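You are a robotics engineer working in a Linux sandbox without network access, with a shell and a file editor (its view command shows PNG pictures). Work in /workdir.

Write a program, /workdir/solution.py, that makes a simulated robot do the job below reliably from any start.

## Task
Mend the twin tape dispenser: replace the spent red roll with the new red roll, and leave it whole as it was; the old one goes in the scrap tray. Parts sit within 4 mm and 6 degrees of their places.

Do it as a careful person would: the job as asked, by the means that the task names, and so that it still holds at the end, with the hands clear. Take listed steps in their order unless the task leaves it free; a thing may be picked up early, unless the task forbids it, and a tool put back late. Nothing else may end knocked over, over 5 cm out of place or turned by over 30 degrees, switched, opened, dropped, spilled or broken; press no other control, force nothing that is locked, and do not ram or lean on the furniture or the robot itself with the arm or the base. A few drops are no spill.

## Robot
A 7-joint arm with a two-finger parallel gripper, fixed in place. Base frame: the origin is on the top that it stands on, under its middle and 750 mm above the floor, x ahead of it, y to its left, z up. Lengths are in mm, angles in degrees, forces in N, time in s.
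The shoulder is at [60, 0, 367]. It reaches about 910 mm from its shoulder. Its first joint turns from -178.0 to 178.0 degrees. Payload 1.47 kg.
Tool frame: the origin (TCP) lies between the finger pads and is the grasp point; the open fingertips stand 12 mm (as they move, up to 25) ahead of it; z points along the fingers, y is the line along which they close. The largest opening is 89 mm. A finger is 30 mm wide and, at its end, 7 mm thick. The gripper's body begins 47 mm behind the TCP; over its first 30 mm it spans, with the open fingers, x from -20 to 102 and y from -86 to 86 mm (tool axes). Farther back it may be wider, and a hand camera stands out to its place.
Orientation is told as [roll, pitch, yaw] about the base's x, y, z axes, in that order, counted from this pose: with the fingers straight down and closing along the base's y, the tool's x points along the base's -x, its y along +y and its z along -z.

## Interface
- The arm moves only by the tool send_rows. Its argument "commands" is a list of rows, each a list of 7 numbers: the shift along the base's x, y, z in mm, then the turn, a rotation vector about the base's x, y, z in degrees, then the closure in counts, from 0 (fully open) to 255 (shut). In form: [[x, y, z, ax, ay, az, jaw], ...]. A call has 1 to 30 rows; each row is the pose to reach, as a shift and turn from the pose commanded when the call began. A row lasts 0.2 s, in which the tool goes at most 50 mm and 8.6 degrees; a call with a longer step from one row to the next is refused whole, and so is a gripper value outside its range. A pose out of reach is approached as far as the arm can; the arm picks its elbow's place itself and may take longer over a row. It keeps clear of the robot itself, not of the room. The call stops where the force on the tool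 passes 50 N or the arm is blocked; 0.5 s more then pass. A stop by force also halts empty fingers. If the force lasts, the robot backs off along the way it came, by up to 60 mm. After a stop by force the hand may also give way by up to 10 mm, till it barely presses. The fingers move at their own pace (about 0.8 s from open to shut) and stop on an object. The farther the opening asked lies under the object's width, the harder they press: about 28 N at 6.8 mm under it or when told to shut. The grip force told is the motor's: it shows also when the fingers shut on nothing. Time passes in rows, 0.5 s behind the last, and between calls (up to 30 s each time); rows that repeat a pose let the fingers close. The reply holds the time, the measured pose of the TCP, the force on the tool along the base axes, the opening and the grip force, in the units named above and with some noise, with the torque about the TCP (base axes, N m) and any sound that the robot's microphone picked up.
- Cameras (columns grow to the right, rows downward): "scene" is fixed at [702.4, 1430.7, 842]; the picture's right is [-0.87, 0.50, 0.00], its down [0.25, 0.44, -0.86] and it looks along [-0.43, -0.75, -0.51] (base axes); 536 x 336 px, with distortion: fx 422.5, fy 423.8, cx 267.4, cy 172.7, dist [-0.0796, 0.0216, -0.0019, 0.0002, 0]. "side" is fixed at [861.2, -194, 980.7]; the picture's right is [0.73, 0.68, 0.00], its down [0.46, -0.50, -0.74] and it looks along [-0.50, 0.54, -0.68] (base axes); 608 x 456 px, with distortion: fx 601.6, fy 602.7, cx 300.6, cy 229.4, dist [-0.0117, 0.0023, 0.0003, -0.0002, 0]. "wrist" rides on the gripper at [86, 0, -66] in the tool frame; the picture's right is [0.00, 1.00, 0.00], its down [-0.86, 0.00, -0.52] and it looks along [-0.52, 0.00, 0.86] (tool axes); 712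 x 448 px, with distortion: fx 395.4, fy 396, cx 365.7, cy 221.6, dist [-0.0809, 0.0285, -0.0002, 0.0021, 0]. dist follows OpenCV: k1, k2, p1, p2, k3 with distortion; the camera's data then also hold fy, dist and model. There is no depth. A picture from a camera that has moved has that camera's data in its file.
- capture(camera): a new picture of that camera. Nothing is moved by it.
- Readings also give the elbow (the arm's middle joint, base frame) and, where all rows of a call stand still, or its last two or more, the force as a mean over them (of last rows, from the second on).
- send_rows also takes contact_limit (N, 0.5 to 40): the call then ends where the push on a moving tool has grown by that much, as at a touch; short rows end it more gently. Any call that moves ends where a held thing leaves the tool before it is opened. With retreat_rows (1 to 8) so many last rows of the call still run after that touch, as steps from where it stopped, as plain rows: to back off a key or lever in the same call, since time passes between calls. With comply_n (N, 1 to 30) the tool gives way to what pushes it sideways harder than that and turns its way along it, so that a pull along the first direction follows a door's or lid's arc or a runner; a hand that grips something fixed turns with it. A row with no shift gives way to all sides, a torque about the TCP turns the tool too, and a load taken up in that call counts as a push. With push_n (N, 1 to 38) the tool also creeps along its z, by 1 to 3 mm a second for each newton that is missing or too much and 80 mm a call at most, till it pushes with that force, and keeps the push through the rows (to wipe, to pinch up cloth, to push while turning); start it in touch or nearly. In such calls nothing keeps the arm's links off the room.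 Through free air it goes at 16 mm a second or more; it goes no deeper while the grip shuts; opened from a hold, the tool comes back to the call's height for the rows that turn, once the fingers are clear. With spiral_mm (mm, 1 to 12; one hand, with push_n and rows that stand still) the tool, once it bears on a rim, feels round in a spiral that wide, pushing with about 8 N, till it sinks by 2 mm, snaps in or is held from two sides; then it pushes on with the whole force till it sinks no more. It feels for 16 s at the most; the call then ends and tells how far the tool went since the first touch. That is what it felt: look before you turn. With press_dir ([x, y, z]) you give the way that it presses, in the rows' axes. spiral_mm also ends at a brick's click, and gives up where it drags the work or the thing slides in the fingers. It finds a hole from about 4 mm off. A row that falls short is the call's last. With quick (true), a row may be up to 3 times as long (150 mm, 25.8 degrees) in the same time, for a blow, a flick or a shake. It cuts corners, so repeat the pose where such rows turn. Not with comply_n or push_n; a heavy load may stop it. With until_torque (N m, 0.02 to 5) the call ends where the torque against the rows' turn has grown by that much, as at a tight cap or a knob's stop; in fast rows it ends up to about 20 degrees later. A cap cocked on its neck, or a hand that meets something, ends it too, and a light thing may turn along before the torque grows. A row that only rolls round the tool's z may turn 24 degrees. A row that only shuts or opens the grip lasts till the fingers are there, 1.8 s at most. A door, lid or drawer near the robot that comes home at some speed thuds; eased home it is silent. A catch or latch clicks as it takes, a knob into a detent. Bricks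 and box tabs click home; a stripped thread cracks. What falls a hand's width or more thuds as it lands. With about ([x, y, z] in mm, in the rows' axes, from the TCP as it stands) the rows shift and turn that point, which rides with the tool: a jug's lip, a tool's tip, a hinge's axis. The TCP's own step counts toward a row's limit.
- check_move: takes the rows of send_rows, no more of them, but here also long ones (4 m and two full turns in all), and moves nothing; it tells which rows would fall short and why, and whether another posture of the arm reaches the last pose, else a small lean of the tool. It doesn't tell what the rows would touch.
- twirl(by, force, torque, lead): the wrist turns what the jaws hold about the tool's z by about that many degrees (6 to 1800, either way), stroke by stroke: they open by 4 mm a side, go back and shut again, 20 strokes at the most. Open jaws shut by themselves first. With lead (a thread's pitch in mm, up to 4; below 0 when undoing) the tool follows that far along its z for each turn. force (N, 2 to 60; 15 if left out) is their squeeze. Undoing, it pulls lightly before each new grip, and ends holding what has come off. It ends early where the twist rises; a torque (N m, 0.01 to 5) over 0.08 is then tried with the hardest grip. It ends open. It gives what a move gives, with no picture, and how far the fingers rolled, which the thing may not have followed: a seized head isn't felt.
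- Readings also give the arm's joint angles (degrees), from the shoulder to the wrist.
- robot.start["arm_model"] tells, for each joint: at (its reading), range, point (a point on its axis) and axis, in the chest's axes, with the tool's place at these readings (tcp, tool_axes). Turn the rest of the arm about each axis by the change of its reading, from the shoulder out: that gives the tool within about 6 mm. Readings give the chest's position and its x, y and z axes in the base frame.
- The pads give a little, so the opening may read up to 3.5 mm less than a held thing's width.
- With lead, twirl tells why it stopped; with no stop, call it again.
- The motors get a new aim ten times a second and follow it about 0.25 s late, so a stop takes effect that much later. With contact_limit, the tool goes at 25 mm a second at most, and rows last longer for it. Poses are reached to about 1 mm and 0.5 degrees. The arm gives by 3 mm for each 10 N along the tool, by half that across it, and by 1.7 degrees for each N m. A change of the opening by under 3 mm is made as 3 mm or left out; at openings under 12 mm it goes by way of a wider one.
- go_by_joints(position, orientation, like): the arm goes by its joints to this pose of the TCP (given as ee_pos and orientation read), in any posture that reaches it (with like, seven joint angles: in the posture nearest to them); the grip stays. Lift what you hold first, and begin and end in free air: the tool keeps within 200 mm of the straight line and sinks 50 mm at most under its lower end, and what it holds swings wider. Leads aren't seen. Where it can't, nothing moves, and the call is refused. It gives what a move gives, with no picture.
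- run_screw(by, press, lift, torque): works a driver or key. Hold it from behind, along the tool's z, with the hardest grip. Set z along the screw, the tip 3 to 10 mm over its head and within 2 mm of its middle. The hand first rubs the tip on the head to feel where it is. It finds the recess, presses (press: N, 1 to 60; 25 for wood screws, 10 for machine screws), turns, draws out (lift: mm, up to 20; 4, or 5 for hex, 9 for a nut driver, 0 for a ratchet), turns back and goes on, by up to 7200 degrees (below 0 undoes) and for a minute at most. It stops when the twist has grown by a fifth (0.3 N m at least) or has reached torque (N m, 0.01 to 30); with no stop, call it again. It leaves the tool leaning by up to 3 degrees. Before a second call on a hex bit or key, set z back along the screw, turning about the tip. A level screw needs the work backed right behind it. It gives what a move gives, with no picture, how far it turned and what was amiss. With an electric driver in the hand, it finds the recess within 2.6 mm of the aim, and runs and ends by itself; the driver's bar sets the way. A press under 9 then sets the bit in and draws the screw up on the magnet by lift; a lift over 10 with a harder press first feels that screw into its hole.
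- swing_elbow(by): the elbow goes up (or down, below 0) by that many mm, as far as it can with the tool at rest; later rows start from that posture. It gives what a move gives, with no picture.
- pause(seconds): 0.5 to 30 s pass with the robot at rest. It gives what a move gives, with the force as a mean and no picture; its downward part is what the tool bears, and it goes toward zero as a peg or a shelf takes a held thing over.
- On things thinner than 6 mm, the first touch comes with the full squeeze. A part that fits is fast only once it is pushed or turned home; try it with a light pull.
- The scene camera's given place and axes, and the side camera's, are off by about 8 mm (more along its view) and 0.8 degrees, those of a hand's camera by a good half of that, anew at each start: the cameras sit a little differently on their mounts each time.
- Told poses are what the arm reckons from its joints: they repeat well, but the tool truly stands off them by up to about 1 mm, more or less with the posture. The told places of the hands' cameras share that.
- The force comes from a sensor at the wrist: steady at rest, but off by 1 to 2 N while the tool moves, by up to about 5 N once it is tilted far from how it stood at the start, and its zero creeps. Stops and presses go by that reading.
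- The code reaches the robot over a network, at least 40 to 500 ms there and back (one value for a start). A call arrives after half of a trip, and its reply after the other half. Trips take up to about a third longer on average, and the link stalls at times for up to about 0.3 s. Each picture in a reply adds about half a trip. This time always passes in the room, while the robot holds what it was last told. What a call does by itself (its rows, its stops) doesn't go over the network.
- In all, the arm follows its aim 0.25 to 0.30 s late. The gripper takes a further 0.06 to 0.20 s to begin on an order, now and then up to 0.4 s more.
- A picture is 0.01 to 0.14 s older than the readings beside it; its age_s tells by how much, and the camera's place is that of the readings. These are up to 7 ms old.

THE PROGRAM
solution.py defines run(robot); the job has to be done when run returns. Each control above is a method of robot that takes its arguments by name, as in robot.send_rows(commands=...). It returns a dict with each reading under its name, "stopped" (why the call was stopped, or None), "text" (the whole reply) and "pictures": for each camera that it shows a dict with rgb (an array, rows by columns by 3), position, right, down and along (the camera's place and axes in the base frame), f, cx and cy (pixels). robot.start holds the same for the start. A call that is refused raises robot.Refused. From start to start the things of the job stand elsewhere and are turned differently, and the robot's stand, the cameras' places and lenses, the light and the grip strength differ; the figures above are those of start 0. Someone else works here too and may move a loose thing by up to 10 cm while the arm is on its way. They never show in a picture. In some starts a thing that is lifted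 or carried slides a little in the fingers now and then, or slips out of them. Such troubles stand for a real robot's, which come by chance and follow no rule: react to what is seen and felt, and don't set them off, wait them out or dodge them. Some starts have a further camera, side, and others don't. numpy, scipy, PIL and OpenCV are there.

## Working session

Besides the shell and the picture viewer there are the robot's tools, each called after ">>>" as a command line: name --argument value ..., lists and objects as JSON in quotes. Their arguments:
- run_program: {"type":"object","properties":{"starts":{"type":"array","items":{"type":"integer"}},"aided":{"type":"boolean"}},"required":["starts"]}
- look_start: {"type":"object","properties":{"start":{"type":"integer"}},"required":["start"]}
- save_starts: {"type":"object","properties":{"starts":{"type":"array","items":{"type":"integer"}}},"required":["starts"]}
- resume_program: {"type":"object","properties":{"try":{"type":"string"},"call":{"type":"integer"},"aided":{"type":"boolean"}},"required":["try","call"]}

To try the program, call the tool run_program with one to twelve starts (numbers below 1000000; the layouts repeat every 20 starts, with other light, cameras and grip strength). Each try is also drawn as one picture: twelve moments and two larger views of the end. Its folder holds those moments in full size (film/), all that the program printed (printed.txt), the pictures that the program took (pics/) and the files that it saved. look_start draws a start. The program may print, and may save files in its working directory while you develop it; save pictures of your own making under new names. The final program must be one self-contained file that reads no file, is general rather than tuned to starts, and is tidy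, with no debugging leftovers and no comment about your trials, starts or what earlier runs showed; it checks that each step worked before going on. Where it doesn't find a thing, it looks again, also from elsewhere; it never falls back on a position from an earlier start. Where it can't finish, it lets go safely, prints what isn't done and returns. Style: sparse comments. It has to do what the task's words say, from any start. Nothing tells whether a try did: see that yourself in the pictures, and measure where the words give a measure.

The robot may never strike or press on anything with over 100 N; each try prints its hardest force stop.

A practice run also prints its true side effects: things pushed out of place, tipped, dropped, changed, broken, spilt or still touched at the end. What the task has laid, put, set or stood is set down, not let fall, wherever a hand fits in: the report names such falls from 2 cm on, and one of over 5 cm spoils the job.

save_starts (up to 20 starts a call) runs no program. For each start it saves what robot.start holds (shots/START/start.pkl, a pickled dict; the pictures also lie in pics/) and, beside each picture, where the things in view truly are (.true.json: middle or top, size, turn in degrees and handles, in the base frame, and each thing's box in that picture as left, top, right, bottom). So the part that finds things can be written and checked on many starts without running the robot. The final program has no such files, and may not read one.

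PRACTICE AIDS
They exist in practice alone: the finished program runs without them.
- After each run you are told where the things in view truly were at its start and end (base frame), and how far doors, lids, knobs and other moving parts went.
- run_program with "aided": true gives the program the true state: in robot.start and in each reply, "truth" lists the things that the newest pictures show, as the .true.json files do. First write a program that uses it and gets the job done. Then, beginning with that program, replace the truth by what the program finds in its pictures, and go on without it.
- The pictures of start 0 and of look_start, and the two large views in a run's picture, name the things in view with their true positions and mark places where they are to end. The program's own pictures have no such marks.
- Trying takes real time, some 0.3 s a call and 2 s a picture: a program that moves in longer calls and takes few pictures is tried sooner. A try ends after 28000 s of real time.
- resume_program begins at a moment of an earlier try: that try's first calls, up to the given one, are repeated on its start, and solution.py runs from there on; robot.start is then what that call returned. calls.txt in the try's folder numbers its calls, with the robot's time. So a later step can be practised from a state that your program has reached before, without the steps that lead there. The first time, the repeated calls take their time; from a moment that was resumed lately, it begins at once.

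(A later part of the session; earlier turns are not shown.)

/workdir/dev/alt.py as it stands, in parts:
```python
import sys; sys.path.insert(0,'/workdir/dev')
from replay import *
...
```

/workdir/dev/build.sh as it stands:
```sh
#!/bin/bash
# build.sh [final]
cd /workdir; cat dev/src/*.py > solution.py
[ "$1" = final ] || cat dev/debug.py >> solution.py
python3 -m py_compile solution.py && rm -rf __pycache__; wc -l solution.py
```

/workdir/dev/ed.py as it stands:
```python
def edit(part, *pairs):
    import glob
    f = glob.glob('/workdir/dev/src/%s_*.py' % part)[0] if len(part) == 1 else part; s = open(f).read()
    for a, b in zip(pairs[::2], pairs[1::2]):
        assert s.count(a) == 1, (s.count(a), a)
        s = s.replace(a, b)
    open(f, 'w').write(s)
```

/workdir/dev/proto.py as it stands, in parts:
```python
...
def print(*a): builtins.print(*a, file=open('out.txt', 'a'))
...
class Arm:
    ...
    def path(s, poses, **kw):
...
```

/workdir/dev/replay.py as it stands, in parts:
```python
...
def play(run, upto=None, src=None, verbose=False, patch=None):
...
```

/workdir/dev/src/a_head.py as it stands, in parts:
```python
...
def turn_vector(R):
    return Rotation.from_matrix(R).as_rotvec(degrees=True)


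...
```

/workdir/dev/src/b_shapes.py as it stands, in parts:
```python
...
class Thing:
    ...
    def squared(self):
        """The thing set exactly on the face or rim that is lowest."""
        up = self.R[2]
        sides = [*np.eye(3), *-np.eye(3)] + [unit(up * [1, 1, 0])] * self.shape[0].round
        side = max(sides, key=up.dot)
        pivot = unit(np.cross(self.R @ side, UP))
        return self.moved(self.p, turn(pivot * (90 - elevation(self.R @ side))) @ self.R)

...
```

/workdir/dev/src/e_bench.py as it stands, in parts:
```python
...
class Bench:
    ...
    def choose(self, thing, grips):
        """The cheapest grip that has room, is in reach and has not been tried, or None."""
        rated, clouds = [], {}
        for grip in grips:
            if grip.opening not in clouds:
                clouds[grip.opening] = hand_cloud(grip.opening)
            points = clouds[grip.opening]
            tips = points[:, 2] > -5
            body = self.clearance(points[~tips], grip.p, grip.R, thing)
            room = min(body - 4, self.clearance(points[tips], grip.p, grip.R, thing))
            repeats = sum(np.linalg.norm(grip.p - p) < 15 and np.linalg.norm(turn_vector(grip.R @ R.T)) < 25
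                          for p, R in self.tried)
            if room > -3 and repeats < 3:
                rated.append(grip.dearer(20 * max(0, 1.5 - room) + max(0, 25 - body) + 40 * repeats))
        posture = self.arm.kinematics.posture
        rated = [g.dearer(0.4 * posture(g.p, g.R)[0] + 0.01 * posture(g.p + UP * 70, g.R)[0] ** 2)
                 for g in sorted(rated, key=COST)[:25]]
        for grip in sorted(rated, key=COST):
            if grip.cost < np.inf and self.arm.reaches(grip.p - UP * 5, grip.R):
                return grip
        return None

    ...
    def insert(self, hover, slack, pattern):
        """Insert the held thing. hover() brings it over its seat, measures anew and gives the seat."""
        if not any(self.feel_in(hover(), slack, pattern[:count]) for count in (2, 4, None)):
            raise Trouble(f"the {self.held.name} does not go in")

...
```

>>> run_program --starts '[248,268,241,242]' --aided true

```text
start 248: the program ran to its end; ended at 571 s after 337 calls; force stops 1, the hardest at 54 N; side effects: none; picture: runs/047_start248/film.png
truly, at the start (base frame, mm): ribbed spool middle [391.0, 20.0, 54.0], turned -25.0 degrees; green roll middle [391.0, 20.0, 54.0], turned -25.0 degrees; spool clip middle [391.0, 20.0, 74.0], turned 0.0 degrees; red roll middle [263.0, 123.0, 17.0], turned 114.0 degrees; spool clip middle [329.0, 20.0, 74.0], turned 0.0 degrees; dust hood middle [360.0, 21.0, 77.0], turned 0.0 degrees; spent red roll middle [329.0, 20.0, 54.0], turned -24.0 degrees; scrap tray top [522.0, 10.0, 14.0], turned 0.0 degrees; twin tape dispenser middle [360.0, 0.0, 37.0], turned 0.0 degrees; scrap tray middle [522.0, 10.0, 24.0], turned 0.0 degrees; tape work board middle [380.0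, 20.0, 5.0], turned 0.0 degrees
truly, at the end (base frame, mm): ribbed spool middle [391.0, 20.0, 54.0], turned 89.0 degrees; ribbed spool middle [330.0, 21.0, 54.0], turned -90.0 degrees; green roll middle [391.0, 20.0, 54.0], turned 89.0 degrees; spool clip middle [391.0, 20.0, 74.0], turned 0.0 degrees; red roll middle [330.0, 21.0, 54.0], turned 90.0 degrees; spool clip middle [329.0, 20.0, 74.0], turned 0.0 degrees; dust hood middle [360.0, 21.0, 77.0], turned 0.0 degrees; spent red roll middle [523.0, 49.0, 24.0], turned 71.0 degrees; scrap tray top [522.0, 10.0, 14.0], turned 0.0 degrees; twin tape dispenser middle [360.0, 0.0, 37.0], turned 0.0 degrees; tape work board middle [380.0, 20.0, 5.0], turned 0.0 degrees; scrap tray middle [522.0, 10.0, 24.0], turned 0.0 degrees; tape spool middle [174.0, 198.0, 33.0], turned 28.0 degrees; nearly used-up tape roll middle [171.0, 198.0, 33.0], turned 16.0 degrees; tape dispenser middle [174.0, 184.0, 22.0], turned 1.0 degrees; full tape roll middle [343.0, 267.0, 6.0], turned 0.0 degrees
truly, parts that move: top pedestal drawer slides from 0 (shut) to 405 (open) mm: 0 at the start, 0 to 0 on the way, 0 at the end
seat_roll: a pose is out of reach
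seat_roll: a pose is out of reach
seat_roll: a pose is out of reach
seat_roll: a pose is out of reach
The new red roll is in, clip and hood are back on, and the spent roll is in the tray.

start 268: the program ran to its end; ended at 421 s after 283 calls; force stops 0; side effects: none; picture: runs/047_start268/film.png
truly, at the start (base frame, mm): ribbed spool middle [391.0, 20.0, 54.0], turned -25.0 degrees; ribbed spool middle [329.0, 20.0, 54.0], turned -24.0 degrees; green roll middle [391.0, 20.0, 54.0], turned -25.0 degrees; spool clip middle [391.0, 20.0, 74.0], turned 0.0 degrees; red roll middle [263.0, 123.0, 17.0], turned 114.0 degrees; spool clip middle [329.0, 20.0, 74.0], turned 0.0 degrees; dust hood middle [360.0, 21.0, 77.0], turned 0.0 degrees; spent red roll middle [329.0, 20.0, 54.0], turned -24.0 degrees; scrap tray top [522.0, 10.0, 14.0], turned 0.0 degrees; full tape roll middle [343.0, 267.0, 6.0], turned 0.0 degrees; tape dispenser leaflet middle [698.0, 255.0, 133.0], turned 5.0 degrees; twin tape dispenser middle [360.0, 0.0, 37.0], turned 0.0 degrees; tape work board middle [380.0, 20.0, 5.0], turned 0.0 degrees; nearly used-up tape roll middle [171.0, 198.0, 33.0], turned 16.0 degrees; scrap tray middle [522.0, 10.0, 24.0], turned 0.0 degrees; tape dispenser middle [174.0, 184.0, 22.0], turned 1.0 degrees
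truly, at the end (base frame, mm): ribbed spool middle [391.0, 21.0, 54.0], turned 90.0 degrees; ribbed spool middle [330.0, 21.0, 54.0], turned -90.0 degrees; green roll middle [391.0, 21.0, 54.0], turned 90.0 degrees; spool clip middle [391.0, 21.0, 74.0], turned 0.0 degrees; red roll middle [330.0, 21.0, 54.0], turned -90.0 degrees; spool clip middle [329.0, 20.0, 74.0], turned 1.0 degrees; dust hood middle [360.0, 22.0, 77.0], turned 0.0 degrees; spent red roll middle [523.0, 48.0, 24.0], turned 71.0 degrees; scrap tray top [522.0, 10.0, 14.0], turned 0.0 degrees; twin tape dispenser middle [360.0, 1.0, 37.0], turned 0.0 degrees; tape work board middle [380.0, 20.0, 5.0], turned 0.0 degrees; scrap tray middle [522.0, 10.0, 24.0], turned 0.0 degrees; tape spool middle [174.0, 198.0, 33.0], turned 28.0 degrees; nearly used-up tape roll middle [171.0, 198.0, 33.0], turned 16.0 degrees; tape dispenser middle [174.0, 184.0, 22.0], turned 1.0 degrees; full tape roll middle [343.0, 267.0, 6.0], turned 0.0 degrees
truly, parts that move: top pedestal drawer slides from 0 (shut) to 405 (open) mm: 0 at the start, 0 to 0 on the way, 0 at the end; cable hatch flap turns from 0 (shut) to 100 (open) degrees: 37 at the start, 37 to 37 on the way, 37 at the end
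The new red roll is in, clip and hood are back on, and the spent roll is in the tray.

start 241: the program ran to its end; ended at 520 s after 283 calls; force stops 0; side effects: none; picture: runs/047_start241/film.png
truly, at the start (base frame, mm): ribbed spool middle [130.0, 391.0, 54.0], turned 63.0 degrees; ribbed spool middle [130.0, 329.0, 54.0], turned 66.0 degrees; green roll middle [130.0, 391.0, 54.0], turned 63.0 degrees; spool clip middle [130.0, 391.0, 74.0], turned 90.0 degrees; red roll middle [168.0, 230.0, 20.0], turned 78.0 degrees; spool clip middle [130.0, 329.0, 74.0], turned 90.0 degrees; dust hood middle [129.0, 360.0, 77.0], turned 90.0 degrees; spent red roll middle [130.0, 329.0, 54.0], turned 66.0 degrees; scrap tray top [140.0, 522.0, 14.0], turned 90.0 degrees; twin tape dispenser middle [150.0, 360.0, 37.0], turned 90.0 degrees; tape work board middle [130.0, 380.0, 5.0], turned 90.0 degrees; scrap tray middle [140.0, 522.0, 24.0], turned 90.0 degrees
truly, at the end (base frame, mm): ribbed spool middle [129.0, 391.0, 54.0], turned 179.0 degrees; ribbed spool middle [129.0, 330.0, 54.0], turned 0.0 degrees; green roll middle [129.0, 391.0, 54.0], turned 179.0 degrees; spool clip middle [129.0, 391.0, 74.0], turned 90.0 degrees; red roll middle [129.0, 330.0, 54.0], turned -180.0 degrees; spool clip middle [130.0, 329.0, 74.0], turned 91.0 degrees; dust hood middle [128.0, 360.0, 77.0], turned 90.0 degrees; spent red roll middle [103.0, 523.0, 24.0], turned 161.0 degrees; scrap tray top [140.0, 523.0, 14.0], turned 90.0 degrees; twin tape dispenser middle [149.0, 360.0, 37.0], turned 90.0 degrees; tape work board middle [130.0, 381.0, 5.0], turned 90.0 degrees; scrap tray middle [140.0, 523.0, 24.0], turned 90.0 degrees; tape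 dispenser middle [-34.0, 174.0, 22.0], turned 91.0 degrees; full tape roll middle [-117.0, 343.0, 6.0], turned 90.0 degrees
truly, parts that move: top pedestal drawer slides from 0 (shut) to 405 (open) mm: 0 at the start, 0 to 0 on the way, 0 at the end
The new red roll is in, clip and hood are back on, and the spent roll is in the tray.

start 242: the program ran to its end; ended at 590 s after 306 calls; force stops 0; side effects: none; picture: runs/047_start242/film.png
truly, at the start (base frame, mm): ribbed spool middle [230.0, 391.0, 54.0], turned 67.0 degrees; ribbed spool middle [230.0, 329.0, 54.0], turned 67.0 degrees; green roll middle [230.0, 391.0, 54.0], turned 67.0 degrees; spool clip middle [230.0, 391.0, 74.0], turned 90.0 degrees; red roll middle [231.0, 171.0, 16.0], turned 74.0 degrees; spool clip middle [230.0, 329.0, 74.0], turned 90.0 degrees; dust hood middle [229.0, 360.0, 77.0], turned 90.0 degrees; spent red roll middle [230.0, 329.0, 54.0], turned 67.0 degrees; scrap tray top [240.0, 522.0, 14.0], turned 90.0 degrees; full tape roll middle [-17.0, 343.0, 6.0], turned 90.0 degrees; full tape end middle [-25.0, 322.0, 6.0], turned -118.0 degrees; twin tape dispenser middle [250.0, 360.0, 37.0], turned 90.0 degrees; tape work board middle [230.0, 380.0, 5.0], turned 90.0 degrees; tape dispenser middle [66.0, 174.0, 22.0], turned 91.0 degrees; scrap tray middle [240.0, 522.0, 24.0], turned 90.0 degrees; tape dispenser leaflet middle [-67.0, 693.0, 133.0], turned 97.0 degrees
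truly, at the end (base frame, mm): ribbed spool middle [229.0, 390.0, 54.0], turned 180.0 degrees; ribbed spool middle [230.0, 328.0, 54.0], turned 1.0 degrees; green roll middle [229.0, 390.0, 54.0], turned 180.0 degrees; spool clip middle [229.0, 390.0, 74.0], turned 91.0 degrees; red roll middle [230.0, 328.0, 54.0], turned -179.0 degrees; spool clip middle [229.0, 328.0, 74.0], turned 91.0 degrees; dust hood middle [228.0, 359.0, 77.0], turned 91.0 degrees; spent red roll middle [203.0, 523.0, 24.0], turned 173.0 degrees; scrap tray top [240.0, 522.0, 14.0], turned 90.0 degrees; twin tape dispenser middle [249.0, 359.0, 37.0], turned 91.0 degrees; tape work board middle [230.0, 380.0, 5.0], turned 90.0 degrees; scrap tray middle [240.0, 522.0, 24.0], turned 90.0 degrees; tape dispenser middle [66.0, 174.0, 22.0], turned 91.0 degrees; full tape roll middle [-17.0, 343.0, 6.0], turned 90.0 degrees
truly, parts that move: cable hatch flap turns from 0 (shut) to 100 (open) degrees: 37 at the start, 37 to 37 on the way, 37 at the end; top pedestal drawer slides from 0 (shut) to 405 (open) mm: 0 at the start, 0 to 0 on the way, 0 at the end
fit_spool: the part slipped out of the fingers
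fit_spool: the new roll has moved
The new red roll is in, clip and hood are back on, and the spent roll is in the tray.
```

```bash
cd /workdir && python3 dev/sum.py 047 | cut -c1-220; grep -n "SEAT_ROLL" -A40 runs/047_start248/out.txt | cut -c1-200 | head -60
```

```text
== 047_start241
== 047_start242
  survey_be  23 36.0 spot True 0.94/1 new roll at [-188.8 16.7 19.5] rise -90 err [ 0.4 -2.8 3.5] tilt 15
  survey_be  27 42.5 spot True 0.92/2 new roll at [-189. 19. 16.] rise -75 err [ 0.2 -0.4 0. ] tilt 15
  fit_spool  116 216.8 spot True 0.92/2 new roll at [-187.6 20. 16.3] rise -74 err [ 0.4 -0.5 0.3] tilt 15
  fit_spool  125 236.9 ['stopped in row 1: the held thing left the tool; the commanded pose is now the measured one'] [-0.4, -0.7, 0.1]
  fit_spool !! TROUBLE 125 236.9 the part slipped out of the fingers ['fit_spool', 'lay_new_roll', 'lower_onto', '_travel2', 'travel', 'lift', 'move', 'read', 'halt']
  fit_spool  132 248.6 spot True 0.84/2 new roll at [-205.9 20.5 9.6] rise -90 err [-1. -0.3 -4.4] tilt 9
  fit_spool !! TROUBLE 137 261.9 the new roll has moved ['fit_spool', 'lay_new_roll', 'take']
  fit_spool  143 273.1 spot True 0.82/2 new roll at [-205.8 20.4 9.6] rise -90 err [-0.9 -0.4 -4.4] tilt 9
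  fit_spool  150 290.9 take [-9.6 -0. 17.3] new roll at [-206.5 21. 9.6] rise -90 err [-1.6 0.2 -4.4] tilt 9 w 54.8 [0.56]
  fit_spool  154 297.3 check_hold [-5.7 0. 14.4] new roll at [-32.5 23.4 113. ] rise -88 err [ 0.3 0.4 -0. ] tilt 9 [0.54, 0.54, 0.38] SLID [ 3.9 0. -2.9]
== 047_start248
  survey_be  23 31.7 spot True 0.93/1 new roll at [-97.9 126.7 9.6] rise 90 err [-0.9 3.8 -7.4] tilt 16
  survey_be  27 36.6 spot True 0.89/2 new roll at [-96.6 122.3 16.5] rise 74 err [ 0.4 -0.5 -0.5] tilt 16
  fit_spool  115 193.5 spot True 0.88/2 new roll at [-95.6 122.6 16.7] rise 74 err [ 0.6 -0.5 -0.3] tilt 16
  fit_spool  166 277.1 ['heard: snap', 'stopped in row 5: the force on the tool passed its limit at 54 N (the readings are from after the stop); the commanded pose is now'] [-1.8, 0.1, 6.3]
  seat_roll !! lifted [319.4 18.7 181.8] [-67.7 26.6 3.7 169.1 -99.8 -51.4 -18. ]
  seat_roll  198 329.1 ['out of reach, approached as far as the arm can: row 5 (row 5: joint 7 at its end (1 is at the shoulder); short by 3.0 mm and 10.0 '] [-0.5, -0.5, 0.7]
  seat_roll !! TROUBLE 198 329.1 a pose is out of reach ['seat_roll', 'bring_to_stand', 'stand_in_tray', '_stand2', 'put_in_tray', 'lower_onto', '_travel2', 'travel', '_travel2', 'travel', 'swing', 'move', 'halt']
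  seat_roll  199 330.6 ['out of reach, approached as far as the arm can: row 3 (row 3: joint 1, 7 at its end (1 is at the shoulder); short by 7.0 mm and 1.'] [-0.6, -0.8, 0.2]
  seat_roll  200 331.6 ['out of reach, approached as far as the arm can: row 1 (row 1: joint 1, 7 at its end (1 is at the shoulder); short by 7.0 mm and 1.'] [-0.9, -0.8, 0.8]
  seat_roll  201 332.8 ['out of reach, approached as far as the arm can: row 2 (row 2: joint 7 at its end (1 is at the shoulder); short by 5.0 mm and 1.0 d'] [-1.0, -0.7, 0.4]
  seat_roll  202 333.8 ['out of reach, approached as far as the arm can: row 1 (row 1: joint 7 at its end (1 is at the shoulder); short by 10.0 mm and 0.0 '] [-0.8, -0.3, 0.4]
  seat_roll  204 337.1 ['out of reach, approached as far as the arm can: row 8 (row 8: joint 1, 6 at its end (1 is at the shoulder); short by 3.0 mm and 7.'] [-1.6, 0.3, 1.2]
  seat_roll  234 395.6 ["out of reach, approached as far as the arm can: row 6 (row 6: the arm would meet the robot's body; short by 11.0 mm and 0.0 degree"] [-0.2, -0.4, 0.8]
  seat_roll !! lifted [343.6 -0.4 182.1] [ 64.8 67.4 -96.3 170.3 103. 121.4 -154.5]
== 047_start268
  survey_be  23 29.5 spot True 0.89/1 new roll at [-97.2 125.1 9.6] rise -90 err [-0.6 2.6 -7.4] tilt 16
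  survey_be  27 33.6 spot True 0.91/2 new roll at [-96.7 122. 16.3] rise -74 err [-0.1 -0.5 -0.7] tilt 16
  fit_spool  115 173.2 spot True 0.91/2 new roll at [-96.1 122.2 16.5] rise -74 err [ 0. -0.4 -0.5] tilt 16
60:SEAT_ROLL 168 279.2
61-   172 282.4 spot True 0.93/2 new roll at [-34.   23.8  73.9] rise 90 err [ 1.2  0.3 -0.1] tilt 0
62-   173 282.4 choose az 46 lean 57 then [  0.  -33.3]
63-   183 302.7 take [-9.9 -0.  16.4] new roll at [-34.5  24.   73.9] rise 90 err [ 0.6  0.6 -0.1] tilt 0 w 54.0 [0.97]
64-!! lifted [319.4  18.7 181.8] [-67.7  26.6   3.7 169.1 -99.8 -51.4 -18. ]
65-       198 329.1 ['out of reach, approached as far as the arm can: row 5 (row 5: joint 7 at its end (1 is at the shoulder); short by 3.0 mm and 10.0 '] [-0.5, -0.5, 0.7]
66-!! TROUBLE 198 329.1 a pose is out of reach ['seat_roll', 'bring_to_stand', 'stand_in_tray', '_stand2', 'put_in_tray', 'lower_onto', '_travel2', 'travel', '_travel2', 'travel', 'swing', 'move', 'ha
67-       199 330.6 ['out of reach, approached as far as the arm can: row 3 (row 3: joint 1, 7 at its end (1 is at the shoulder); short by 7.0 mm and 1.'] [-0.6, -0.8, 0.2]
68-       200 331.6 ['out of reach, approached as far as the arm can: row 1 (row 1: joint 1, 7 at its end (1 is at the shoulder); short by 7.0 mm and 1.'] [-0.9, -0.8, 0.8]
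69-       201 332.8 ['out of reach, approached as far as the arm can: row 2 (row 2: joint 7 at its end (1 is at the shoulder); short by 5.0 mm and 1.0 d'] [-1.0, -0.7, 0.4]
70-       202 333.8 ['out of reach, approached as far as the arm can: row 1 (row 1: joint 7 at its end (1 is at the shoulder); short by 10.0 mm and 0.0 '] [-0.8, -0.3, 0.4]
71-       204 337.1 ['out of reach, approached as far as the arm can: row 8 (row 8: joint 1, 6 at its end (1 is at the shoulder); short by 3.0 mm and 7.'] [-1.6, 0.3, 1.2]
72-   carry new roll [(166, 166), (166, 146)] 126
73-   213 358.8 feel True short [-0.7  0.9 91.8] f [-0.2 -0.6  2.3]
74-   224 375.6 spot True 0.94/2 new roll at [-34.4  23.9  73.9] rise 89 err [ 0.7 -0.6 -0.1] tilt 0
75-   225 375.6 choose az 51 lean 57 then [  0.  -33.1]
76-   233 393.6 take [-10.8   0.   16.7] new roll at [-35.   24.1  73.9] rise 89 err [ 0.1 -0.3 -0.1] tilt 0 w 54.0 [0.97]
77-       234 395.6 ["out of reach, approached as far as the arm can: row 6 (row 6: the arm would meet the robot's body; short by 11.0 mm and 0.0 degree"] [-0.2, -0.4, 0.8]
78-!! lifted [343.6  -0.4 182.1] [  64.8   67.4  -96.3  170.3  103.   121.4 -154.5]
79-   carry new roll [(207, 104)] 84
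80-   242 409.2 check_hold [-11.6  -0.   17.5] new roll at [162.3 -13.3  76. ] rise 0 err [0.8 1.1 0. ] tilt 90 [0.98, 0.97, 0.77]
81-   244 415.5 feel True short [ 0.8  0.  11.8] f [ 1.2 -0.7  1.3]
82-   250 423.1 spot True 0.75/2 new roll at [164.  -14.9  40.9] rise -0 err [ 0.4  0.5 -0.1] tilt 90
83-   254 429.8 spot True 0.84/4 new roll at [164.  -14.8  40.8] rise -0 err [ 0.4  0.6 -0.2] tilt 90
84-   255 429.8 choose az -0 lean 0 then None
85-   261 441.7 take [-0.3  0.  42. ] new roll at [164.1 -14.4  40.8] rise -0 err [ 0.5  1.  -0.2] tilt 90 w 18.8 [0.97]
86-   carry new roll [(173, 173)] 146
87-   266 450.0 check_hold [-0.3 -0.  42.4] new roll at [-30.9  20.  103.6] rise 0 err [ 0.2  0.5 -0.4] tilt 90 [0.9, 0.97, 0.98]
88-   266 450.0 check_dispenser True rise 90 err [ 0.5  0.9 -0. ] tilt 0 [1.0]
89-   268 457.9 feel True short [0.5 0.2 2.6] f [0.2 0.1 0.2]
90-   272 462.1 check_dispenser True .] rise 90 err [0.4 0.9 0. ] tilt 0 [0.99]
91-REFIT_CLIP 272 462.1
92-   276 467.4 spot True 0.93/2 clip at [300.2 -13.1  24.5] rise -0 err [ 0.7  0.8 -0.5] tilt 90
93-   277 467.4 choose az 25 lean 60 then None
94-   278 467.4 choose az 25 lean 60 then None
95-   285 482.0 feel True short [-0.6 -0.8  0.7] f [-0.9  0.2  2.3]
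96-   287 484.4 take [-2.9 -0.  37.6] clip at [300.6 -13.   24.5] rise -0 err [ 1.1  0.8 -0.5] tilt 90 w 18.0 [1.0]
97-   carry clip [(176, 176)] 153
98-   294 495.4 check_hold [-2.6 -0.  37.2] clip at [-31.   20.2 122.1] rise 90 err [ 0.3 -0.1 -0.9] tilt 0 [0.96, 1.0, 1.0]
99-   294 495.4 check_dispenser True .] rise 90 err [0.4 0.9 0. ] tilt 0 [0.8]
100-       296 503.0 ['heard: snap'] [1.4, 2.5, -2.8]
```

```bash
cd /workdir && cat dev/src/c_vision.py
```

```text
# ---------------------------------------------------------------- vision

# Hue range and least saturation. Red takes in orange, because the rolls mirror the tray.
HUES = {RED: (-25, 31, 0.38), ORANGE: (13, 36, 0.42), YELLOW: (36, 62, 0.45),
        GREEN: (95, 175, 0.33), BLUE: (210, 250, 0.3)}


def white_of(rgb):
    """The colour of the brightest large surface, which is the desk."""
    pixels = cv2.blur(rgb, (5, 5))[::4, ::4].reshape(-1, 3).astype(float)
    level = pixels.min(axis=1)
    lo, hi = np.percentile(level, [80, 96])
    return np.median(pixels[(level >= lo) & (level <= hi)], axis=0)


class View:
    """A picture with its colour masks, its camera and the parts of the robot that block the view."""

    def __init__(self, picture, white=None, mount=None, blinds=()):
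        own = white_of(picture["rgb"])
        white = own if white is None else white * own.min() / white.min()
        self.rgb = cv2.GaussianBlur((picture["rgb"] / white).astype(np.float32), (0, 0), 0.7)
        hue, saturation, value = cv2.split(cv2.cvtColor(self.rgb, cv2.COLOR_RGB2HSV))
        hue = np.where(hue > 300, hue - 360, hue)
        self.masks = np.zeros((UNKNOWN + 1,) + hue.shape, np.uint8)
        for colour, (lo, hi, least) in HUES.items():
            self.masks[colour] = (hue >= lo) & (hue < hi) & (saturation > least) & (saturation * value > 0.06)
        mirrors_tray = (hue > 30) & (hue < 65) & (value < 0.26)
        self.masks[BLACK] = (value < 0.52) & (saturation * value < 0.085) | mirrors_tray
        self.masks[YELLOW] &= value > 0.22
        self.size = np.array(hue.shape[::-1])
        self.focal = np.array([picture["f"], picture.get("fy", picture["f"])])
        self.centre = np.array([picture["cx"], picture["cy"]])
        self.dist = np.array(picture.get("dist", np.zeros(5)), float)
        self.told = np.array(picture["position"]), np.array([picture[k] for k in ("right", "down", "along")]).T
        self.mount = np.zeros(6) if mount is None else mount
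        self.blinds = list(blinds)

    def camera(self, mount=None):
        mount = self.mount if mount is None else mount
        origin, axes = self.told
        return origin + axes @ mount[:3], axes @ turn(mount[3:])

    def project(self, points, mount=None):
        origin, axes = self.camera(mount)
        q = (np.atleast_2d(points) - origin) @ axes
        x, y = np.clip(q[:, :2] / np.maximum(q[:, 2:], 1e-3), -2, 2).T
        k1, k2, p1, p2, k3 = self.dist
        r = x * x + y * y
        g = 1 + r * (k1 + r * (k2 + r * k3))
        bent = np.c_[x * g + 2 * p1 * x * y + p2 * (r + 2 * x * x), y * g + 2 * p2 * x * y + p1 * (r + 2 * y * y)]
        return np.where(r[:, None] < 2.5, bent * self.focal + self.centre, -1e3)

    def rays(self, pixels):
        flat = cv2.undistortPoints(((pixels - self.centre) / self.focal).reshape(-1, 1, 2), np.eye(3), self.dist)
        return unit(np.c_[flat[:, 0], np.ones(len(flat))]) @ self.camera()[1].T

    def inside(self, pixels, margin=0):
        return ((pixels >= margin) & (pixels <= self.size - 1 - margin)).all(axis=-1)

    def has(self, colour, pixels):
        u, v = np.moveaxis(np.clip(np.rint(pixels), 0, self.size - 1).astype(int), -1, 0)
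        return self.masks[colour, v, u].astype(np.float32)

    def contour(self, thing, others):
        """Visible points of a thing where its colour changes, with the colours behind and ahead."""
        origin = self.camera()[0]
        pieces = [outline(s, (origin - thing.p) @ thing.R) for s in thing.shape if s.sharp]
        local, along = (np.vstack(part) for part in zip(*pieces))
        points = local @ thing.R.T + thing.p
        pixels = self.project(points)
        normal = unit(self.project(points + along @ thing.R.T * 0.2) - pixels) @ [[0, 1], [-1, 0]]
        scene = [thing] + list(others) + self.blinds
        side = {k: cast(scene, origin, self.rays(pixels + normal * k))[1] for k in (-3.5, -0.3, 0.3, 3.5)}
        seen = cast(scene, origin, unit(points - origin))[0] > np.linalg.norm(points - origin, axis=1) - 1
        keep = seen & self.inside(pixels, 6) & (side[-0.3] != side[0.3])
        keep &= (side[-3.5] == side[-0.3]) & (side[3.5] == side[0.3])
        keep &= (side[-0.3] != UNKNOWN) & (side[0.3] != UNKNOWN)
        return local[keep], pixels[keep], normal[keep], side[-0.3][keep], side[0.3][keep]

    def edges(self, thing, others, shift):
        """Match a thing's contour to the picture, after sliding it by up to shift pixels."""
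        local, pixels, normal, behind, ahead = self.contour(thing, others)

        def contrast(at):
            n, a, b = normal[:, None], behind[:, None], ahead[:, None]
            return sum(self.has(a, at - n * k) - self.has(a, at + n * k)
                       + self.has(b, at + n * k) - self.has(b, at - n * k) for k in (1, 2, 3)) / 3

        if len(local) == 0:
            return local, pixels, normal, 0
        if shift:
            offsets = np.mgrid[-shift:shift + 1:2, -shift:shift + 1:2].reshape(2, -1).T
            merit = np.minimum(contrast(pixels[:, None] + offsets), 1).mean(axis=0)
            pixels = pixels + offsets[np.argmax(merit - 0.05 * np.hypot(*offsets.T) / shift)]
        steps = np.arange(-6, 7)
        merit = contrast(pixels[:, None] + normal[:, None] * steps[:, None])
        best = np.argmax(merit - 0.02 * np.abs(steps), axis=1)
        found = merit[np.arange(len(best)), best] > 0.6
        pixels = pixels + normal * steps[best, None]
        steps = np.arange(-3.5, 3.6, 0.5)
        line = (pixels[:, None] + normal[:, None] * steps[:, None]).astype(np.float32)
        profile = cv2.remap(self.rgb, line, None, cv2.INTER_LINEAR, borderMode=cv2.BORDER_REPLICATE)
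        slope = np.einsum("nsc,nc->ns", np.diff(profile, axis=1), profile[:, -1] - profile[:, 0])
        slope = np.maximum(slope - 0.3 * slope.max(axis=1, keepdims=True), 0) + 1e-12
        pixels = pixels + normal * (slope @ (steps[1:] - 0.25) / slope.sum(axis=1))[:, None]
        return local[found], pixels[found], normal[found], len(found)


def fit(thing, views, others, play, shift=0, axes=None, calibrate=False):
    """Fit a thing's edges to pictures; gives the thing and the share of its edges that match.

    play holds how far it may shift along and turn about the axes. With calibrate, the mount that
    the views share is fitted too.
    """
    axes = np.eye(3) if axes is None else axes
    mount = views[0].mount
    scale = np.r_[play, [4, 4, 8, 0.5, 0.5, 0.5] if calibrate else []]
    x = np.r_[np.zeros(6), mount / scale[6:] if calibrate else []]

    def placed(x):
        step = x * scale
        return thing.moved(thing.p + axes @ step[:3], turn(axes @ step[3:6]) @ thing.R)

    def misses(x):
        t, m = placed(x), (x * scale)[6:] if calibrate else None
        return np.concatenate([((view.project(local @ t.R.T + t.p, m) - pixels) * normal).sum(axis=1)
                               for view, (local, pixels, normal, _) in zip(views, matches)])

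    for k, softness in enumerate((3, 2, 1, 0.7, 0.7)):
        matches = [view.edges(placed(x), others, shift if k < 2 else 0) for view in views]
        for _ in range(3):
            weight = 0.35 / np.sqrt(1 + (misses(x) / softness) ** 2) if k or _ else 0.2
            x = least_squares(lambda x: np.r_[misses(x) * weight, x], x, method="lm", max_nfev=60).x
        if calibrate:
            mount[:] = (x * scale)[6:]
    return placed(x), (np.abs(misses(x)) < 1.5).sum() / max(25, sum(m[3] for m in matches))


def coverage(thing, views, others, P, R):
    """For many poses of a thing: how many rays show its colours, and how many should but do not."""
    colours = np.array([s.colour for s in thing.shape] + [PLAIN])
    middle = P.mean(axis=0)
    grid = np.mgrid[-1:1:31j, -1:1:31j].reshape(2, -1).T
    grid = grid[np.hypot(*grid.T) <= 1]
    hits, misses = np.zeros(len(P)), np.zeros(len(P))
    for view in views:
        origin = view.camera()[0]
        sight = unit(middle - origin)
        radius = thing.radius + np.percentile(np.linalg.norm(np.cross(P - middle, sight), axis=1), 90)
        pixels = view.project(middle) + grid * 1.15 * radius * view.focal / np.linalg.norm(middle - origin)
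        pixels = pixels[view.inside(pixels)]
        if len(pixels) == 0:
            continue
        rays = view.rays(pixels)
        limit, backdrop = cast(list(others) + view.blinds, origin, rays)
        o = np.einsum("ni,nij->jn", origin - P, R)[:, :, None].astype(np.float32)
        depth, index = pierce(thing.shape, o, (rays @ R).transpose(2, 0, 1).astype(np.float32))
        for colour in set(colours) - {PLAIN}:
            drawn = (colours[index] == colour) & (depth < limit + 2) & (backdrop != UNKNOWN)
            seen = view.has(colour, pixels) > 0
            alike = (backdrop == colour) | (backdrop == ORANGE) & (colour == RED)
            hits += (drawn & seen & ~alike).sum(axis=1) * radius ** 2
            misses += (drawn & ~seen).sum(axis=1) * radius ** 2
    return hits, misses


def likeness(thing, views, others):
    """The share of a thing's expected area that shows its colours."""
    hits, misses = coverage(thing, views, others, thing.p[None], thing.R[None])
    return hits[0] / max(hits[0] + misses[0], 20 * thing.radius ** 2)


def match(thing, views, others, play, shift=0, axes=None):
    """Fit a thing; gives it and a merit from 0 to 1 that takes in both its edges and its area."""
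    found, share = fit(thing, views, others, play, shift, axes)
    return found, share * likeness(found, views, others)


def search(thing, views, others, places, turns, spread):
    """The pose that covers the thing's colours best, bred from the given places and turns."""
    random = np.random.default_rng(0)
    P, R = np.repeat(places, len(turns), axis=0), np.tile(turns, (len(places), 1, 1))
    for scale in np.geomspace(1, 0.12, 8):
        hits, misses = coverage(thing, views, others, P, R)
        best = np.argsort(misses - hits)[:10]
        noise = random.normal(size=(200, 6)) * spread * scale
        noise[::20] = 0
        P = np.repeat(P[best], 200 // len(best), axis=0) + noise[:, :3]
        R = turn(noise[:, 3:]) @ np.repeat(R[best], 200 // len(best), axis=0)
    return thing.moved(P[0], R[0])


def patches(thing, view, others):
    """Rays to the patches of a thing's colour that nothing known accounts for."""
    colour = thing.shape[0].colour
    mask = view.masks[colour] > (view.masks[ORANGE] if colour == RED else 0)
    pixels = np.argwhere(mask[::2, ::2])[:, ::-1] * 2.0
    if len(pixels) == 0:
        return []
    origin = view.camera()[0]
    known = cast(list(others) + view.blinds, origin, view.rays(pixels))[1]
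    loose = np.zeros(mask[::2, ::2].shape, np.uint8)
    loose[mask[::2, ::2]] = (known != colour) & (known != UNKNOWN)
    loose = cv2.morphologyEx(loose, cv2.MORPH_OPEN, np.ones((2, 2), np.uint8))
    _, _, stats, middles = cv2.connectedComponentsWithStats(loose)
    found = []
    for area, ray in zip(stats[1:, cv2.CC_STAT_AREA], view.rays(middles * 2)[1:]):
        if ray[2] < -0.3:
            reach = (origin[2] - 20) / -ray[2]
            if 0.15 < area * (2 * reach / view.focal[0] / thing.radius) ** 2 < 6:
                found.append(ray)
    return found


def survey(views):
    """Rough place and yaw of the dispenser, from its blue body and the yellow tray beside it."""
    grid = np.mgrid[-300:900:10, -800:900:10].transpose(1, 2, 0)

    def spots(colour, z, width):
        best = np.zeros(grid.shape[:2], np.float32)
        for view in views:
            pixels = view.project(np.insert(grid, 2, z, axis=2).reshape(-1, 3)).reshape(grid.shape)
            mask = view.has(colour, pixels) * view.inside(pixels)
            near, far = (cv2.blur(mask, (k * width, k * width)) for k in (1, 3))
            best = np.maximum(best, cv2.GaussianBlur(near - 1.5 * far, (0, 0), 1.5))
        return best

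    blue, yellow = spots(BLUE, 40, 15), spots(YELLOW, 24, 11)
    best = 0.0, None, None
    for yaw in range(0, 360, 3):
        step = np.rint(turn(UP * yaw) @ TRAY_PLACE / 10).astype(int)
        pair = blue * np.roll(yellow, -step[:2], axis=(0, 1))
        i, j = np.unravel_index(pair.argmax(), pair.shape)
        if pair[i, j] > best[0]:
            best = pair[i, j], np.r_[grid[i, j], 0.0], yaw
    return best
```

```bash
cd /workdir && cp -r runs/047_start242 dev/data/ && cat > dev/flat.py <<'E'
import sys; sys.path.insert(0,'/workdir/dev')
from replay import *
np.set_printoptions(precision=1, suppress=True, linewidth=220)
def patch(G):
    B=G['Bench']; old=B.spot; om=G['match']; L=[]
    def match(t,v,o,prior,*a,**k):
        r=om(t,v,o,prior,*a,**k); L.append((tuple(prior),r)); return r
    G['match']=match
    def spot(s,thing,views):
        L.clear(); r=old(s,thing,views)
        rest=[x for x in L if x[0][2]==0.02]
        if r and rest and len(views)>1:
            free=max((x for x in L if x[0][2]!=0.02),key=lambda x:x[1][1])[1]
            sq=free[0].squared(); tilt=np.linalg.norm(G['turn_vector'](sq.R@free[0].R.T))
            e=G['_err'](s,thing)
            print(RUN,s.robot.n,'n',len(views),'free %.2f tilt %4.1f bottom %5.1f'%(r,tilt,free[0].bottom),'ratios',['%.2f'%(x[1][1]/r) for x in rest],e,file=sys.stderr,flush=True)
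        return r
    B.spot=spot
for RUN in sys.argv[1:]:
    play(RUN,patch=patch)
E
(timeout 570 python3 dev/flat.py 047_start242 047_start241 047_start248 047_start268 043_start200 045_start203 045_start206 043_start208 > /tmp/f1.txt 2>&1 &) ; timeout 570 python3 dev/flat.py 043_start213 045_start215 045_start216 043_start215 042_start174 043_start174 043_start176 041_start173 > /tmp/f2.txt 2>&1; sleep 5; cat /tmp/f1.txt /tmp/f2.txt | grep ratios | awk '{r=$12; gsub(/[^0-9.]/,"",r); print r, $0}' | sort -n | cut -c1-200 | head -45;  cat /tmp/f1.txt /tmp/f2.txt | grep -c ratios
```

```text
0.34 047_start242 27 n 2 free 0.92 tilt 14.7 bottom   0.3 ratios ['0.34', '0.99'] new roll at [-189.   19.   16.] rise -75 err [ 0.2 -0.4  0. ] tilt 15
0.35 047_start242 116 n 2 free 0.92 tilt 15.4 bottom  -0.6 ratios ['0.35', '0.99'] new roll at [-187.6   20.    16.3] rise -74 err [ 0.4 -0.5  0.3] tilt 15
0.36 045_start215 120 n 2 free 0.89 tilt 18.5 bottom   0.1 ratios ['0.36', '1.00'] new roll at [ 27.5 117.   17.5] rise -71 err [-0.3  0.9 -0.5] tilt 19
0.37 041_start173 27 n 2 free 0.93 tilt 13.9 bottom  -0.5 ratios ['0.37', '1.00'] new roll at [-192.3   34.5   15.7] rise -76 err [-0.3 -0.1 -0.3] tilt 14
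0.38 043_start213 26 n 2 free 0.93 tilt 13.8 bottom   0.0 ratios ['0.38', '1.00'] new roll at [-192.6   34.7   15.6] rise -76 err [-0.8  0.5 -0.4] tilt 14
0.39 043_start213 117 n 2 free 0.93 tilt 14.0 bottom   0.4 ratios ['0.39', '0.99'] new roll at [-191.9   34.2   15.7] rise -76 err [-0.7  0.4 -0.3] tilt 14
0.41 043_start215 27 n 2 free 0.95 tilt 18.5 bottom   0.1 ratios ['0.41', '0.99'] new roll at [ 24.7 117.7  17.5] rise 71 err [-0.2  0.6 -0.5] tilt 19
0.42 045_start215 27 n 2 free 0.95 tilt 18.4 bottom   0.0 ratios ['0.42', '1.00'] new roll at [ 24.7 118.   17.5] rise -71 err [-0.2  0.8 -0.5] tilt 19
0.45 043_start208 116 n 2 free 0.88 tilt 16.1 bottom  -0.5 ratios ['0.45', '1.00'] new roll at [-96.4 122.4  16.6] rise -74 err [ 0.5 -0.3 -0.4] tilt 16
0.46 043_start208 27 n 2 free 0.91 tilt 15.4 bottom  -0.9 ratios ['0.46', '0.98'] new roll at [-97.3 122.2  16.3] rise -74 err [ 0.4 -0.2 -0.7] tilt 16
0.46 047_start248 115 n 2 free 0.88 tilt 16.4 bottom  -0.4 ratios ['0.46', '1.00'] new roll at [-95.6 122.6  16.7] rise 74 err [ 0.6 -0.5 -0.3] tilt 16
0.47 047_start248 27 n 2 free 0.89 tilt 15.9 bottom  -0.4 ratios ['0.47', '1.00'] new roll at [-96.6 122.3  16.5] rise 74 err [ 0.4 -0.5 -0.5] tilt 16
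0.47 047_start268 115 n 2 free 0.91 tilt 16.0 bottom  -0.5 ratios ['0.47', '1.00'] new roll at [-96.1 122.2  16.5] rise -74 err [ 0.  -0.4 -0.5] tilt 16
0.48 047_start268 27 n 2 free 0.91 tilt 15.4 bottom  -0.6 ratios ['0.48', '0.98'] new roll at [-96.7 122.   16.3] rise -74 err [-0.1 -0.5 -0.7] tilt 16
0.61 043_start176 128 n 2 free 0.56 tilt  6.7 bottom  -6.2 ratios ['0.61'] hood at [364.2  72.6  62.3] rise 90 err [-1.1 -0.8  0. ] tilt 0
0.62 043_start174 206 n 2 free 0.63 tilt 42.4 bottom -50.0 ratios ['0.62'] hood at [374.   55.8  62.3] rise 90 err [ 0.7  0.1 -0. ] tilt 0
0.64 043_start200 259 n 2 free 0.89 tilt  1.6 bottom  -6.0 ratios ['0.64'] hood at [276.3  57.   62.3] rise 90 err [-2.1 -0.4 -0. ] tilt 0
0.65 043_start176 144 n 2 free 0.76 tilt  5.4 bottom  -8.1 ratios ['0.65'] hood at [363.9  72.3  62.3] rise 90 err [-1.3 -1.1 -0. ] tilt 0
0.66 043_start176 138 n 4 free 0.55 tilt  7.3 bottom  -6.7 ratios ['0.66'] hood at [364.4  72.6  62.3] rise 90 err [-0.9 -0.8  0. ] tilt 0
0.74 047_start242 132 n 2 free 0.84 tilt  9.2 bottom  -0.1 ratios ['0.74'] new roll at [-205.9   20.5    9.6] rise -90 err [-1.  -0.3 -4.4] tilt 9
0.74 047_start242 143 n 2 free 0.82 tilt  8.7 bottom  -0.5 ratios ['0.74'] new roll at [-205.8   20.4    9.6] rise -90 err [-0.9 -0.4 -4.4] tilt 9
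0.75 043_start200 196 n 2 free 0.81 tilt  0.1 bottom  11.3 ratios ['0.75'] new roll at [162.8 -14.8  40.9] rise 0 err [-1.6  0.3 -0.1] tilt 90
0.81 043_start200 218 n 2 free 0.94 tilt  1.1 bottom   2.8 ratios ['0.81'] clip at [300.8 -63.2  24.5] rise -0 err [-0.4  0.7 -0.5] tilt 90
0.81 047_start242 281 n 2 free 0.97 tilt  4.7 bottom  -6.3 ratios ['0.81'] hood at [300.6  92.7  62.3] rise 90 err [ 0.8  0.5 -0. ] tilt 0
0.83 043_start176 168 n 2 free 0.68 tilt  7.2 bottom  -6.6 ratios ['0.83'] hood at [275.1  63.8  62.3] rise 90 err [-0.2 -0.3  0. ] tilt 0
0.83 045_start216 271 n 2 free 0.95 tilt  2.9 bottom  -3.7 ratios ['0.83'] hood at [298.3  97.8  62.3] rise 90 err [ 0.4 -0.3 -0. ] tilt 0
0.86 042_start174 467 n 2 free 0.87 tilt  4.3 bottom  -5.2 ratios ['0.86'] hood at [341.1  44.2  62.3] rise 90 err [-0.7 -0.5 -0. ] tilt 0
0.88 047_start248 315 n 2 free 0.98 tilt  5.2 bottom  -5.9 ratios ['0.88'] hood at [297.9  96.4  62.3] rise 90 err [-0.1  0.2  0. ] tilt 0
0.91 042_start174 141 n 4 free 0.79 tilt  3.9 bottom  -4.5 ratios ['0.91'] hood at [373.1  56.9  62.3] rise 90 err [-0.2 -0.3 -0. ] tilt 0
0.91 043_start176 172 n 4 free 0.81 tilt  3.8 bottom  -4.6 ratios ['0.91'] hood at [275.3  63.7  62.3] rise 90 err [-0.  -0.3  0. ] tilt 0
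0.91 043_start213 267 n 4 free 0.83 tilt  3.0 bottom  -4.5 ratios ['0.91'] hood at [276.3  61.1  62.3] rise 90 err [-0.6  0.3 -0. ] tilt 0
0.91 045_start215 262 n 2 free 0.99 tilt  4.2 bottom  -5.3 ratios ['0.91'] hood at [300.4  93.9  62.3] rise 90 err [-0.5 -0.1 -0. ] tilt 0
0.93 043_start174 247 n 4 free 0.77 tilt  3.0 bottom  -4.4 ratios ['0.93'] hood at [278.5  57.1  62.3] rise 90 err [ 0.1 -0.1 -0. ] tilt 0
0.93 043_start176 120 n 4 free 0.77 tilt  3.3 bottom  -4.3 ratios ['0.93'] hood at [365.5  73.1  62.3] rise 90 err [ 0.2 -0.2  0. ] tilt 0
0.93 043_start213 263 n 2 free 0.70 tilt  2.1 bottom  -3.0 ratios ['0.93'] hood at [276.6  61.2  62.3] rise 90 err [-0.4  0.4 -0. ] tilt 0
0.94 042_start174 403 n 2 free 0.95 tilt 30.1 bottom  -2.9 ratios ['0.94'] hood at [ 77.8 -46.2  71.4] rise 28 err [-240.3  -96.5   23.7] tilt 0
0.94 043_start174 243 n 2 free 0.67 tilt  4.4 bottom  -5.8 ratios ['0.94'] hood at [278.9  57.1  62.3] rise 90 err [ 0.5 -0.1 -0. ] tilt 0
0.94 043_start176 116 n 2 free 0.68 tilt 38.9 bottom -48.3 ratios ['0.94'] hood at [365.9  73.1  62.3] rise 90 err [ 0.6 -0.3 -0. ] tilt 0
0.94 047_start241 91 n 2 free 0.90 tilt  0.9 bottom  14.3 ratios ['0.94'] spent roll at [162.8 -14.6  32.3] rise 0 err [ 0.2 -0.3  0.3] tilt 90
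0.95 043_start174 214 n 2 free 0.91 tilt  3.4 bottom  -5.2 ratios ['0.95'] hood at [373.3  55.9  62.3] rise 90 err [-0.1  0.2 -0. ] tilt 0
0.95 043_start174 218 n 2 free 0.91 tilt  3.3 bottom  -4.3 ratios ['0.95'] hood at [372.9  55.9  62.3] rise 90 err [-0.5  0.2 -0. ] tilt 0
0.95 043_start200 249 n 2 free 0.73 tilt  0.5 bottom  14.8 ratios ['0.95'] spent roll at [162.7  45.8  23.6] rise 90 err [-1.4  0.6 -0.4] tilt 180
0.95 043_start208 241 n 2 free 0.97 tilt  0.6 bottom  -0.2 ratios ['0.95'] clip at [299.2 -61.8  24.5] rise -0 err [ 1.5 -0.6 -0.5] tilt 90
0.95 043_start213 93 n 2 free 0.88 tilt  0.8 bottom  13.5 ratios ['0.95'] spent roll at [161.7 -15.2  32.2] rise 0 err [-0.1  0.2  0.2] tilt 90
0.95 047_start241 247 n 2 free 0.73 tilt  0.3 bottom  14.7 ratios ['0.95'] spent roll at [162.7  45.4  23.6] rise 90 err [ 0.7 -0.1 -0.4] tilt 180
154
```

```bash
cd /workdir && python3 - <<'E'
import sys; sys.path.insert(0,'/workdir/dev')
from ed import edit
edit('e', '''        for rest, tilt in ((best.squared(), 0.02), (best, 1)):
''', '''        square = best.squared()
        leans = thing is not self.hood and np.linalg.norm(turn_vector(square.R @ best.R.T)) > 6
        for rest, tilt, needed in ((square, 0.02, 0.85 if leans else 0.55), (best, 1, 0.55)):
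''', "if merit > 0.55 * best_merit:", "if merit > needed * best_merit:")
E
cat /tmp/f1.txt /tmp/f2.txt | grep ratios | grep -v hood | awk '$8>4' | cut -c1-170; dev/build.sh
```

```text
047_start242 27 n 2 free 0.92 tilt 14.7 bottom   0.3 ratios ['0.34', '0.99'] new roll at [-189.   19.   16.] rise -75 err [ 0.2 -0.4  0. ] tilt 15
047_start242 116 n 2 free 0.92 tilt 15.4 bottom  -0.6 ratios ['0.35', '0.99'] new roll at [-187.6   20.    16.3] rise -74 err [ 0.4 -0.5  0.3] tilt 15
047_start242 132 n 2 free 0.84 tilt  9.2 bottom  -0.1 ratios ['0.74'] new roll at [-205.9   20.5    9.6] rise -90 err [-1.  -0.3 -4.4] tilt 9
047_start242 143 n 2 free 0.82 tilt  8.7 bottom  -0.5 ratios ['0.74'] new roll at [-205.8   20.4    9.6] rise -90 err [-0.9 -0.4 -4.4] tilt 9
047_start248 27 n 2 free 0.89 tilt 15.9 bottom  -0.4 ratios ['0.47', '1.00'] new roll at [-96.6 122.3  16.5] rise 74 err [ 0.4 -0.5 -0.5] tilt 16
047_start248 115 n 2 free 0.88 tilt 16.4 bottom  -0.4 ratios ['0.46', '1.00'] new roll at [-95.6 122.6  16.7] rise 74 err [ 0.6 -0.5 -0.3] tilt 16
047_start268 27 n 2 free 0.91 tilt 15.4 bottom  -0.6 ratios ['0.48', '0.98'] new roll at [-96.7 122.   16.3] rise -74 err [-0.1 -0.5 -0.7] tilt 16
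047_start268 115 n 2 free 0.91 tilt 16.0 bottom  -0.5 ratios ['0.47', '1.00'] new roll at [-96.1 122.2  16.5] rise -74 err [ 0.  -0.4 -0.5] tilt 16
043_start208 27 n 2 free 0.91 tilt 15.4 bottom  -0.9 ratios ['0.46', '0.98'] new roll at [-97.3 122.2  16.3] rise -74 err [ 0.4 -0.2 -0.7] tilt 16
043_start208 116 n 2 free 0.88 tilt 16.1 bottom  -0.5 ratios ['0.45', '1.00'] new roll at [-96.4 122.4  16.6] rise -74 err [ 0.5 -0.3 -0.4] tilt 16
043_start213 26 n 2 free 0.93 tilt 13.8 bottom   0.0 ratios ['0.38', '1.00'] new roll at [-192.6   34.7   15.6] rise -76 err [-0.8  0.5 -0.4] tilt 14
043_start213 117 n 2 free 0.93 tilt 14.0 bottom   0.4 ratios ['0.39', '0.99'] new roll at [-191.9   34.2   15.7] rise -76 err [-0.7  0.4 -0.3] tilt 14
045_start215 27 n 2 free 0.95 tilt 18.4 bottom   0.0 ratios ['0.42', '1.00'] new roll at [ 24.7 118.   17.5] rise -71 err [-0.2  0.8 -0.5] tilt 19
045_start215 120 n 2 free 0.89 tilt 18.5 bottom   0.1 ratios ['0.36', '1.00'] new roll at [ 27.5 117.   17.5] rise -71 err [-0.3  0.9 -0.5] tilt 19
043_start215 27 n 2 free 0.95 tilt 18.5 bottom   0.1 ratios ['0.41', '0.99'] new roll at [ 24.7 117.7  17.5] rise 71 err [-0.2  0.6 -0.5] tilt 19
041_start173 27 n 2 free 0.93 tilt 13.9 bottom  -0.5 ratios ['0.37', '1.00'] new roll at [-192.3   34.5   15.7] rise -76 err [-0.3 -0.1 -0.3] tilt 14
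1623 solution.py
```

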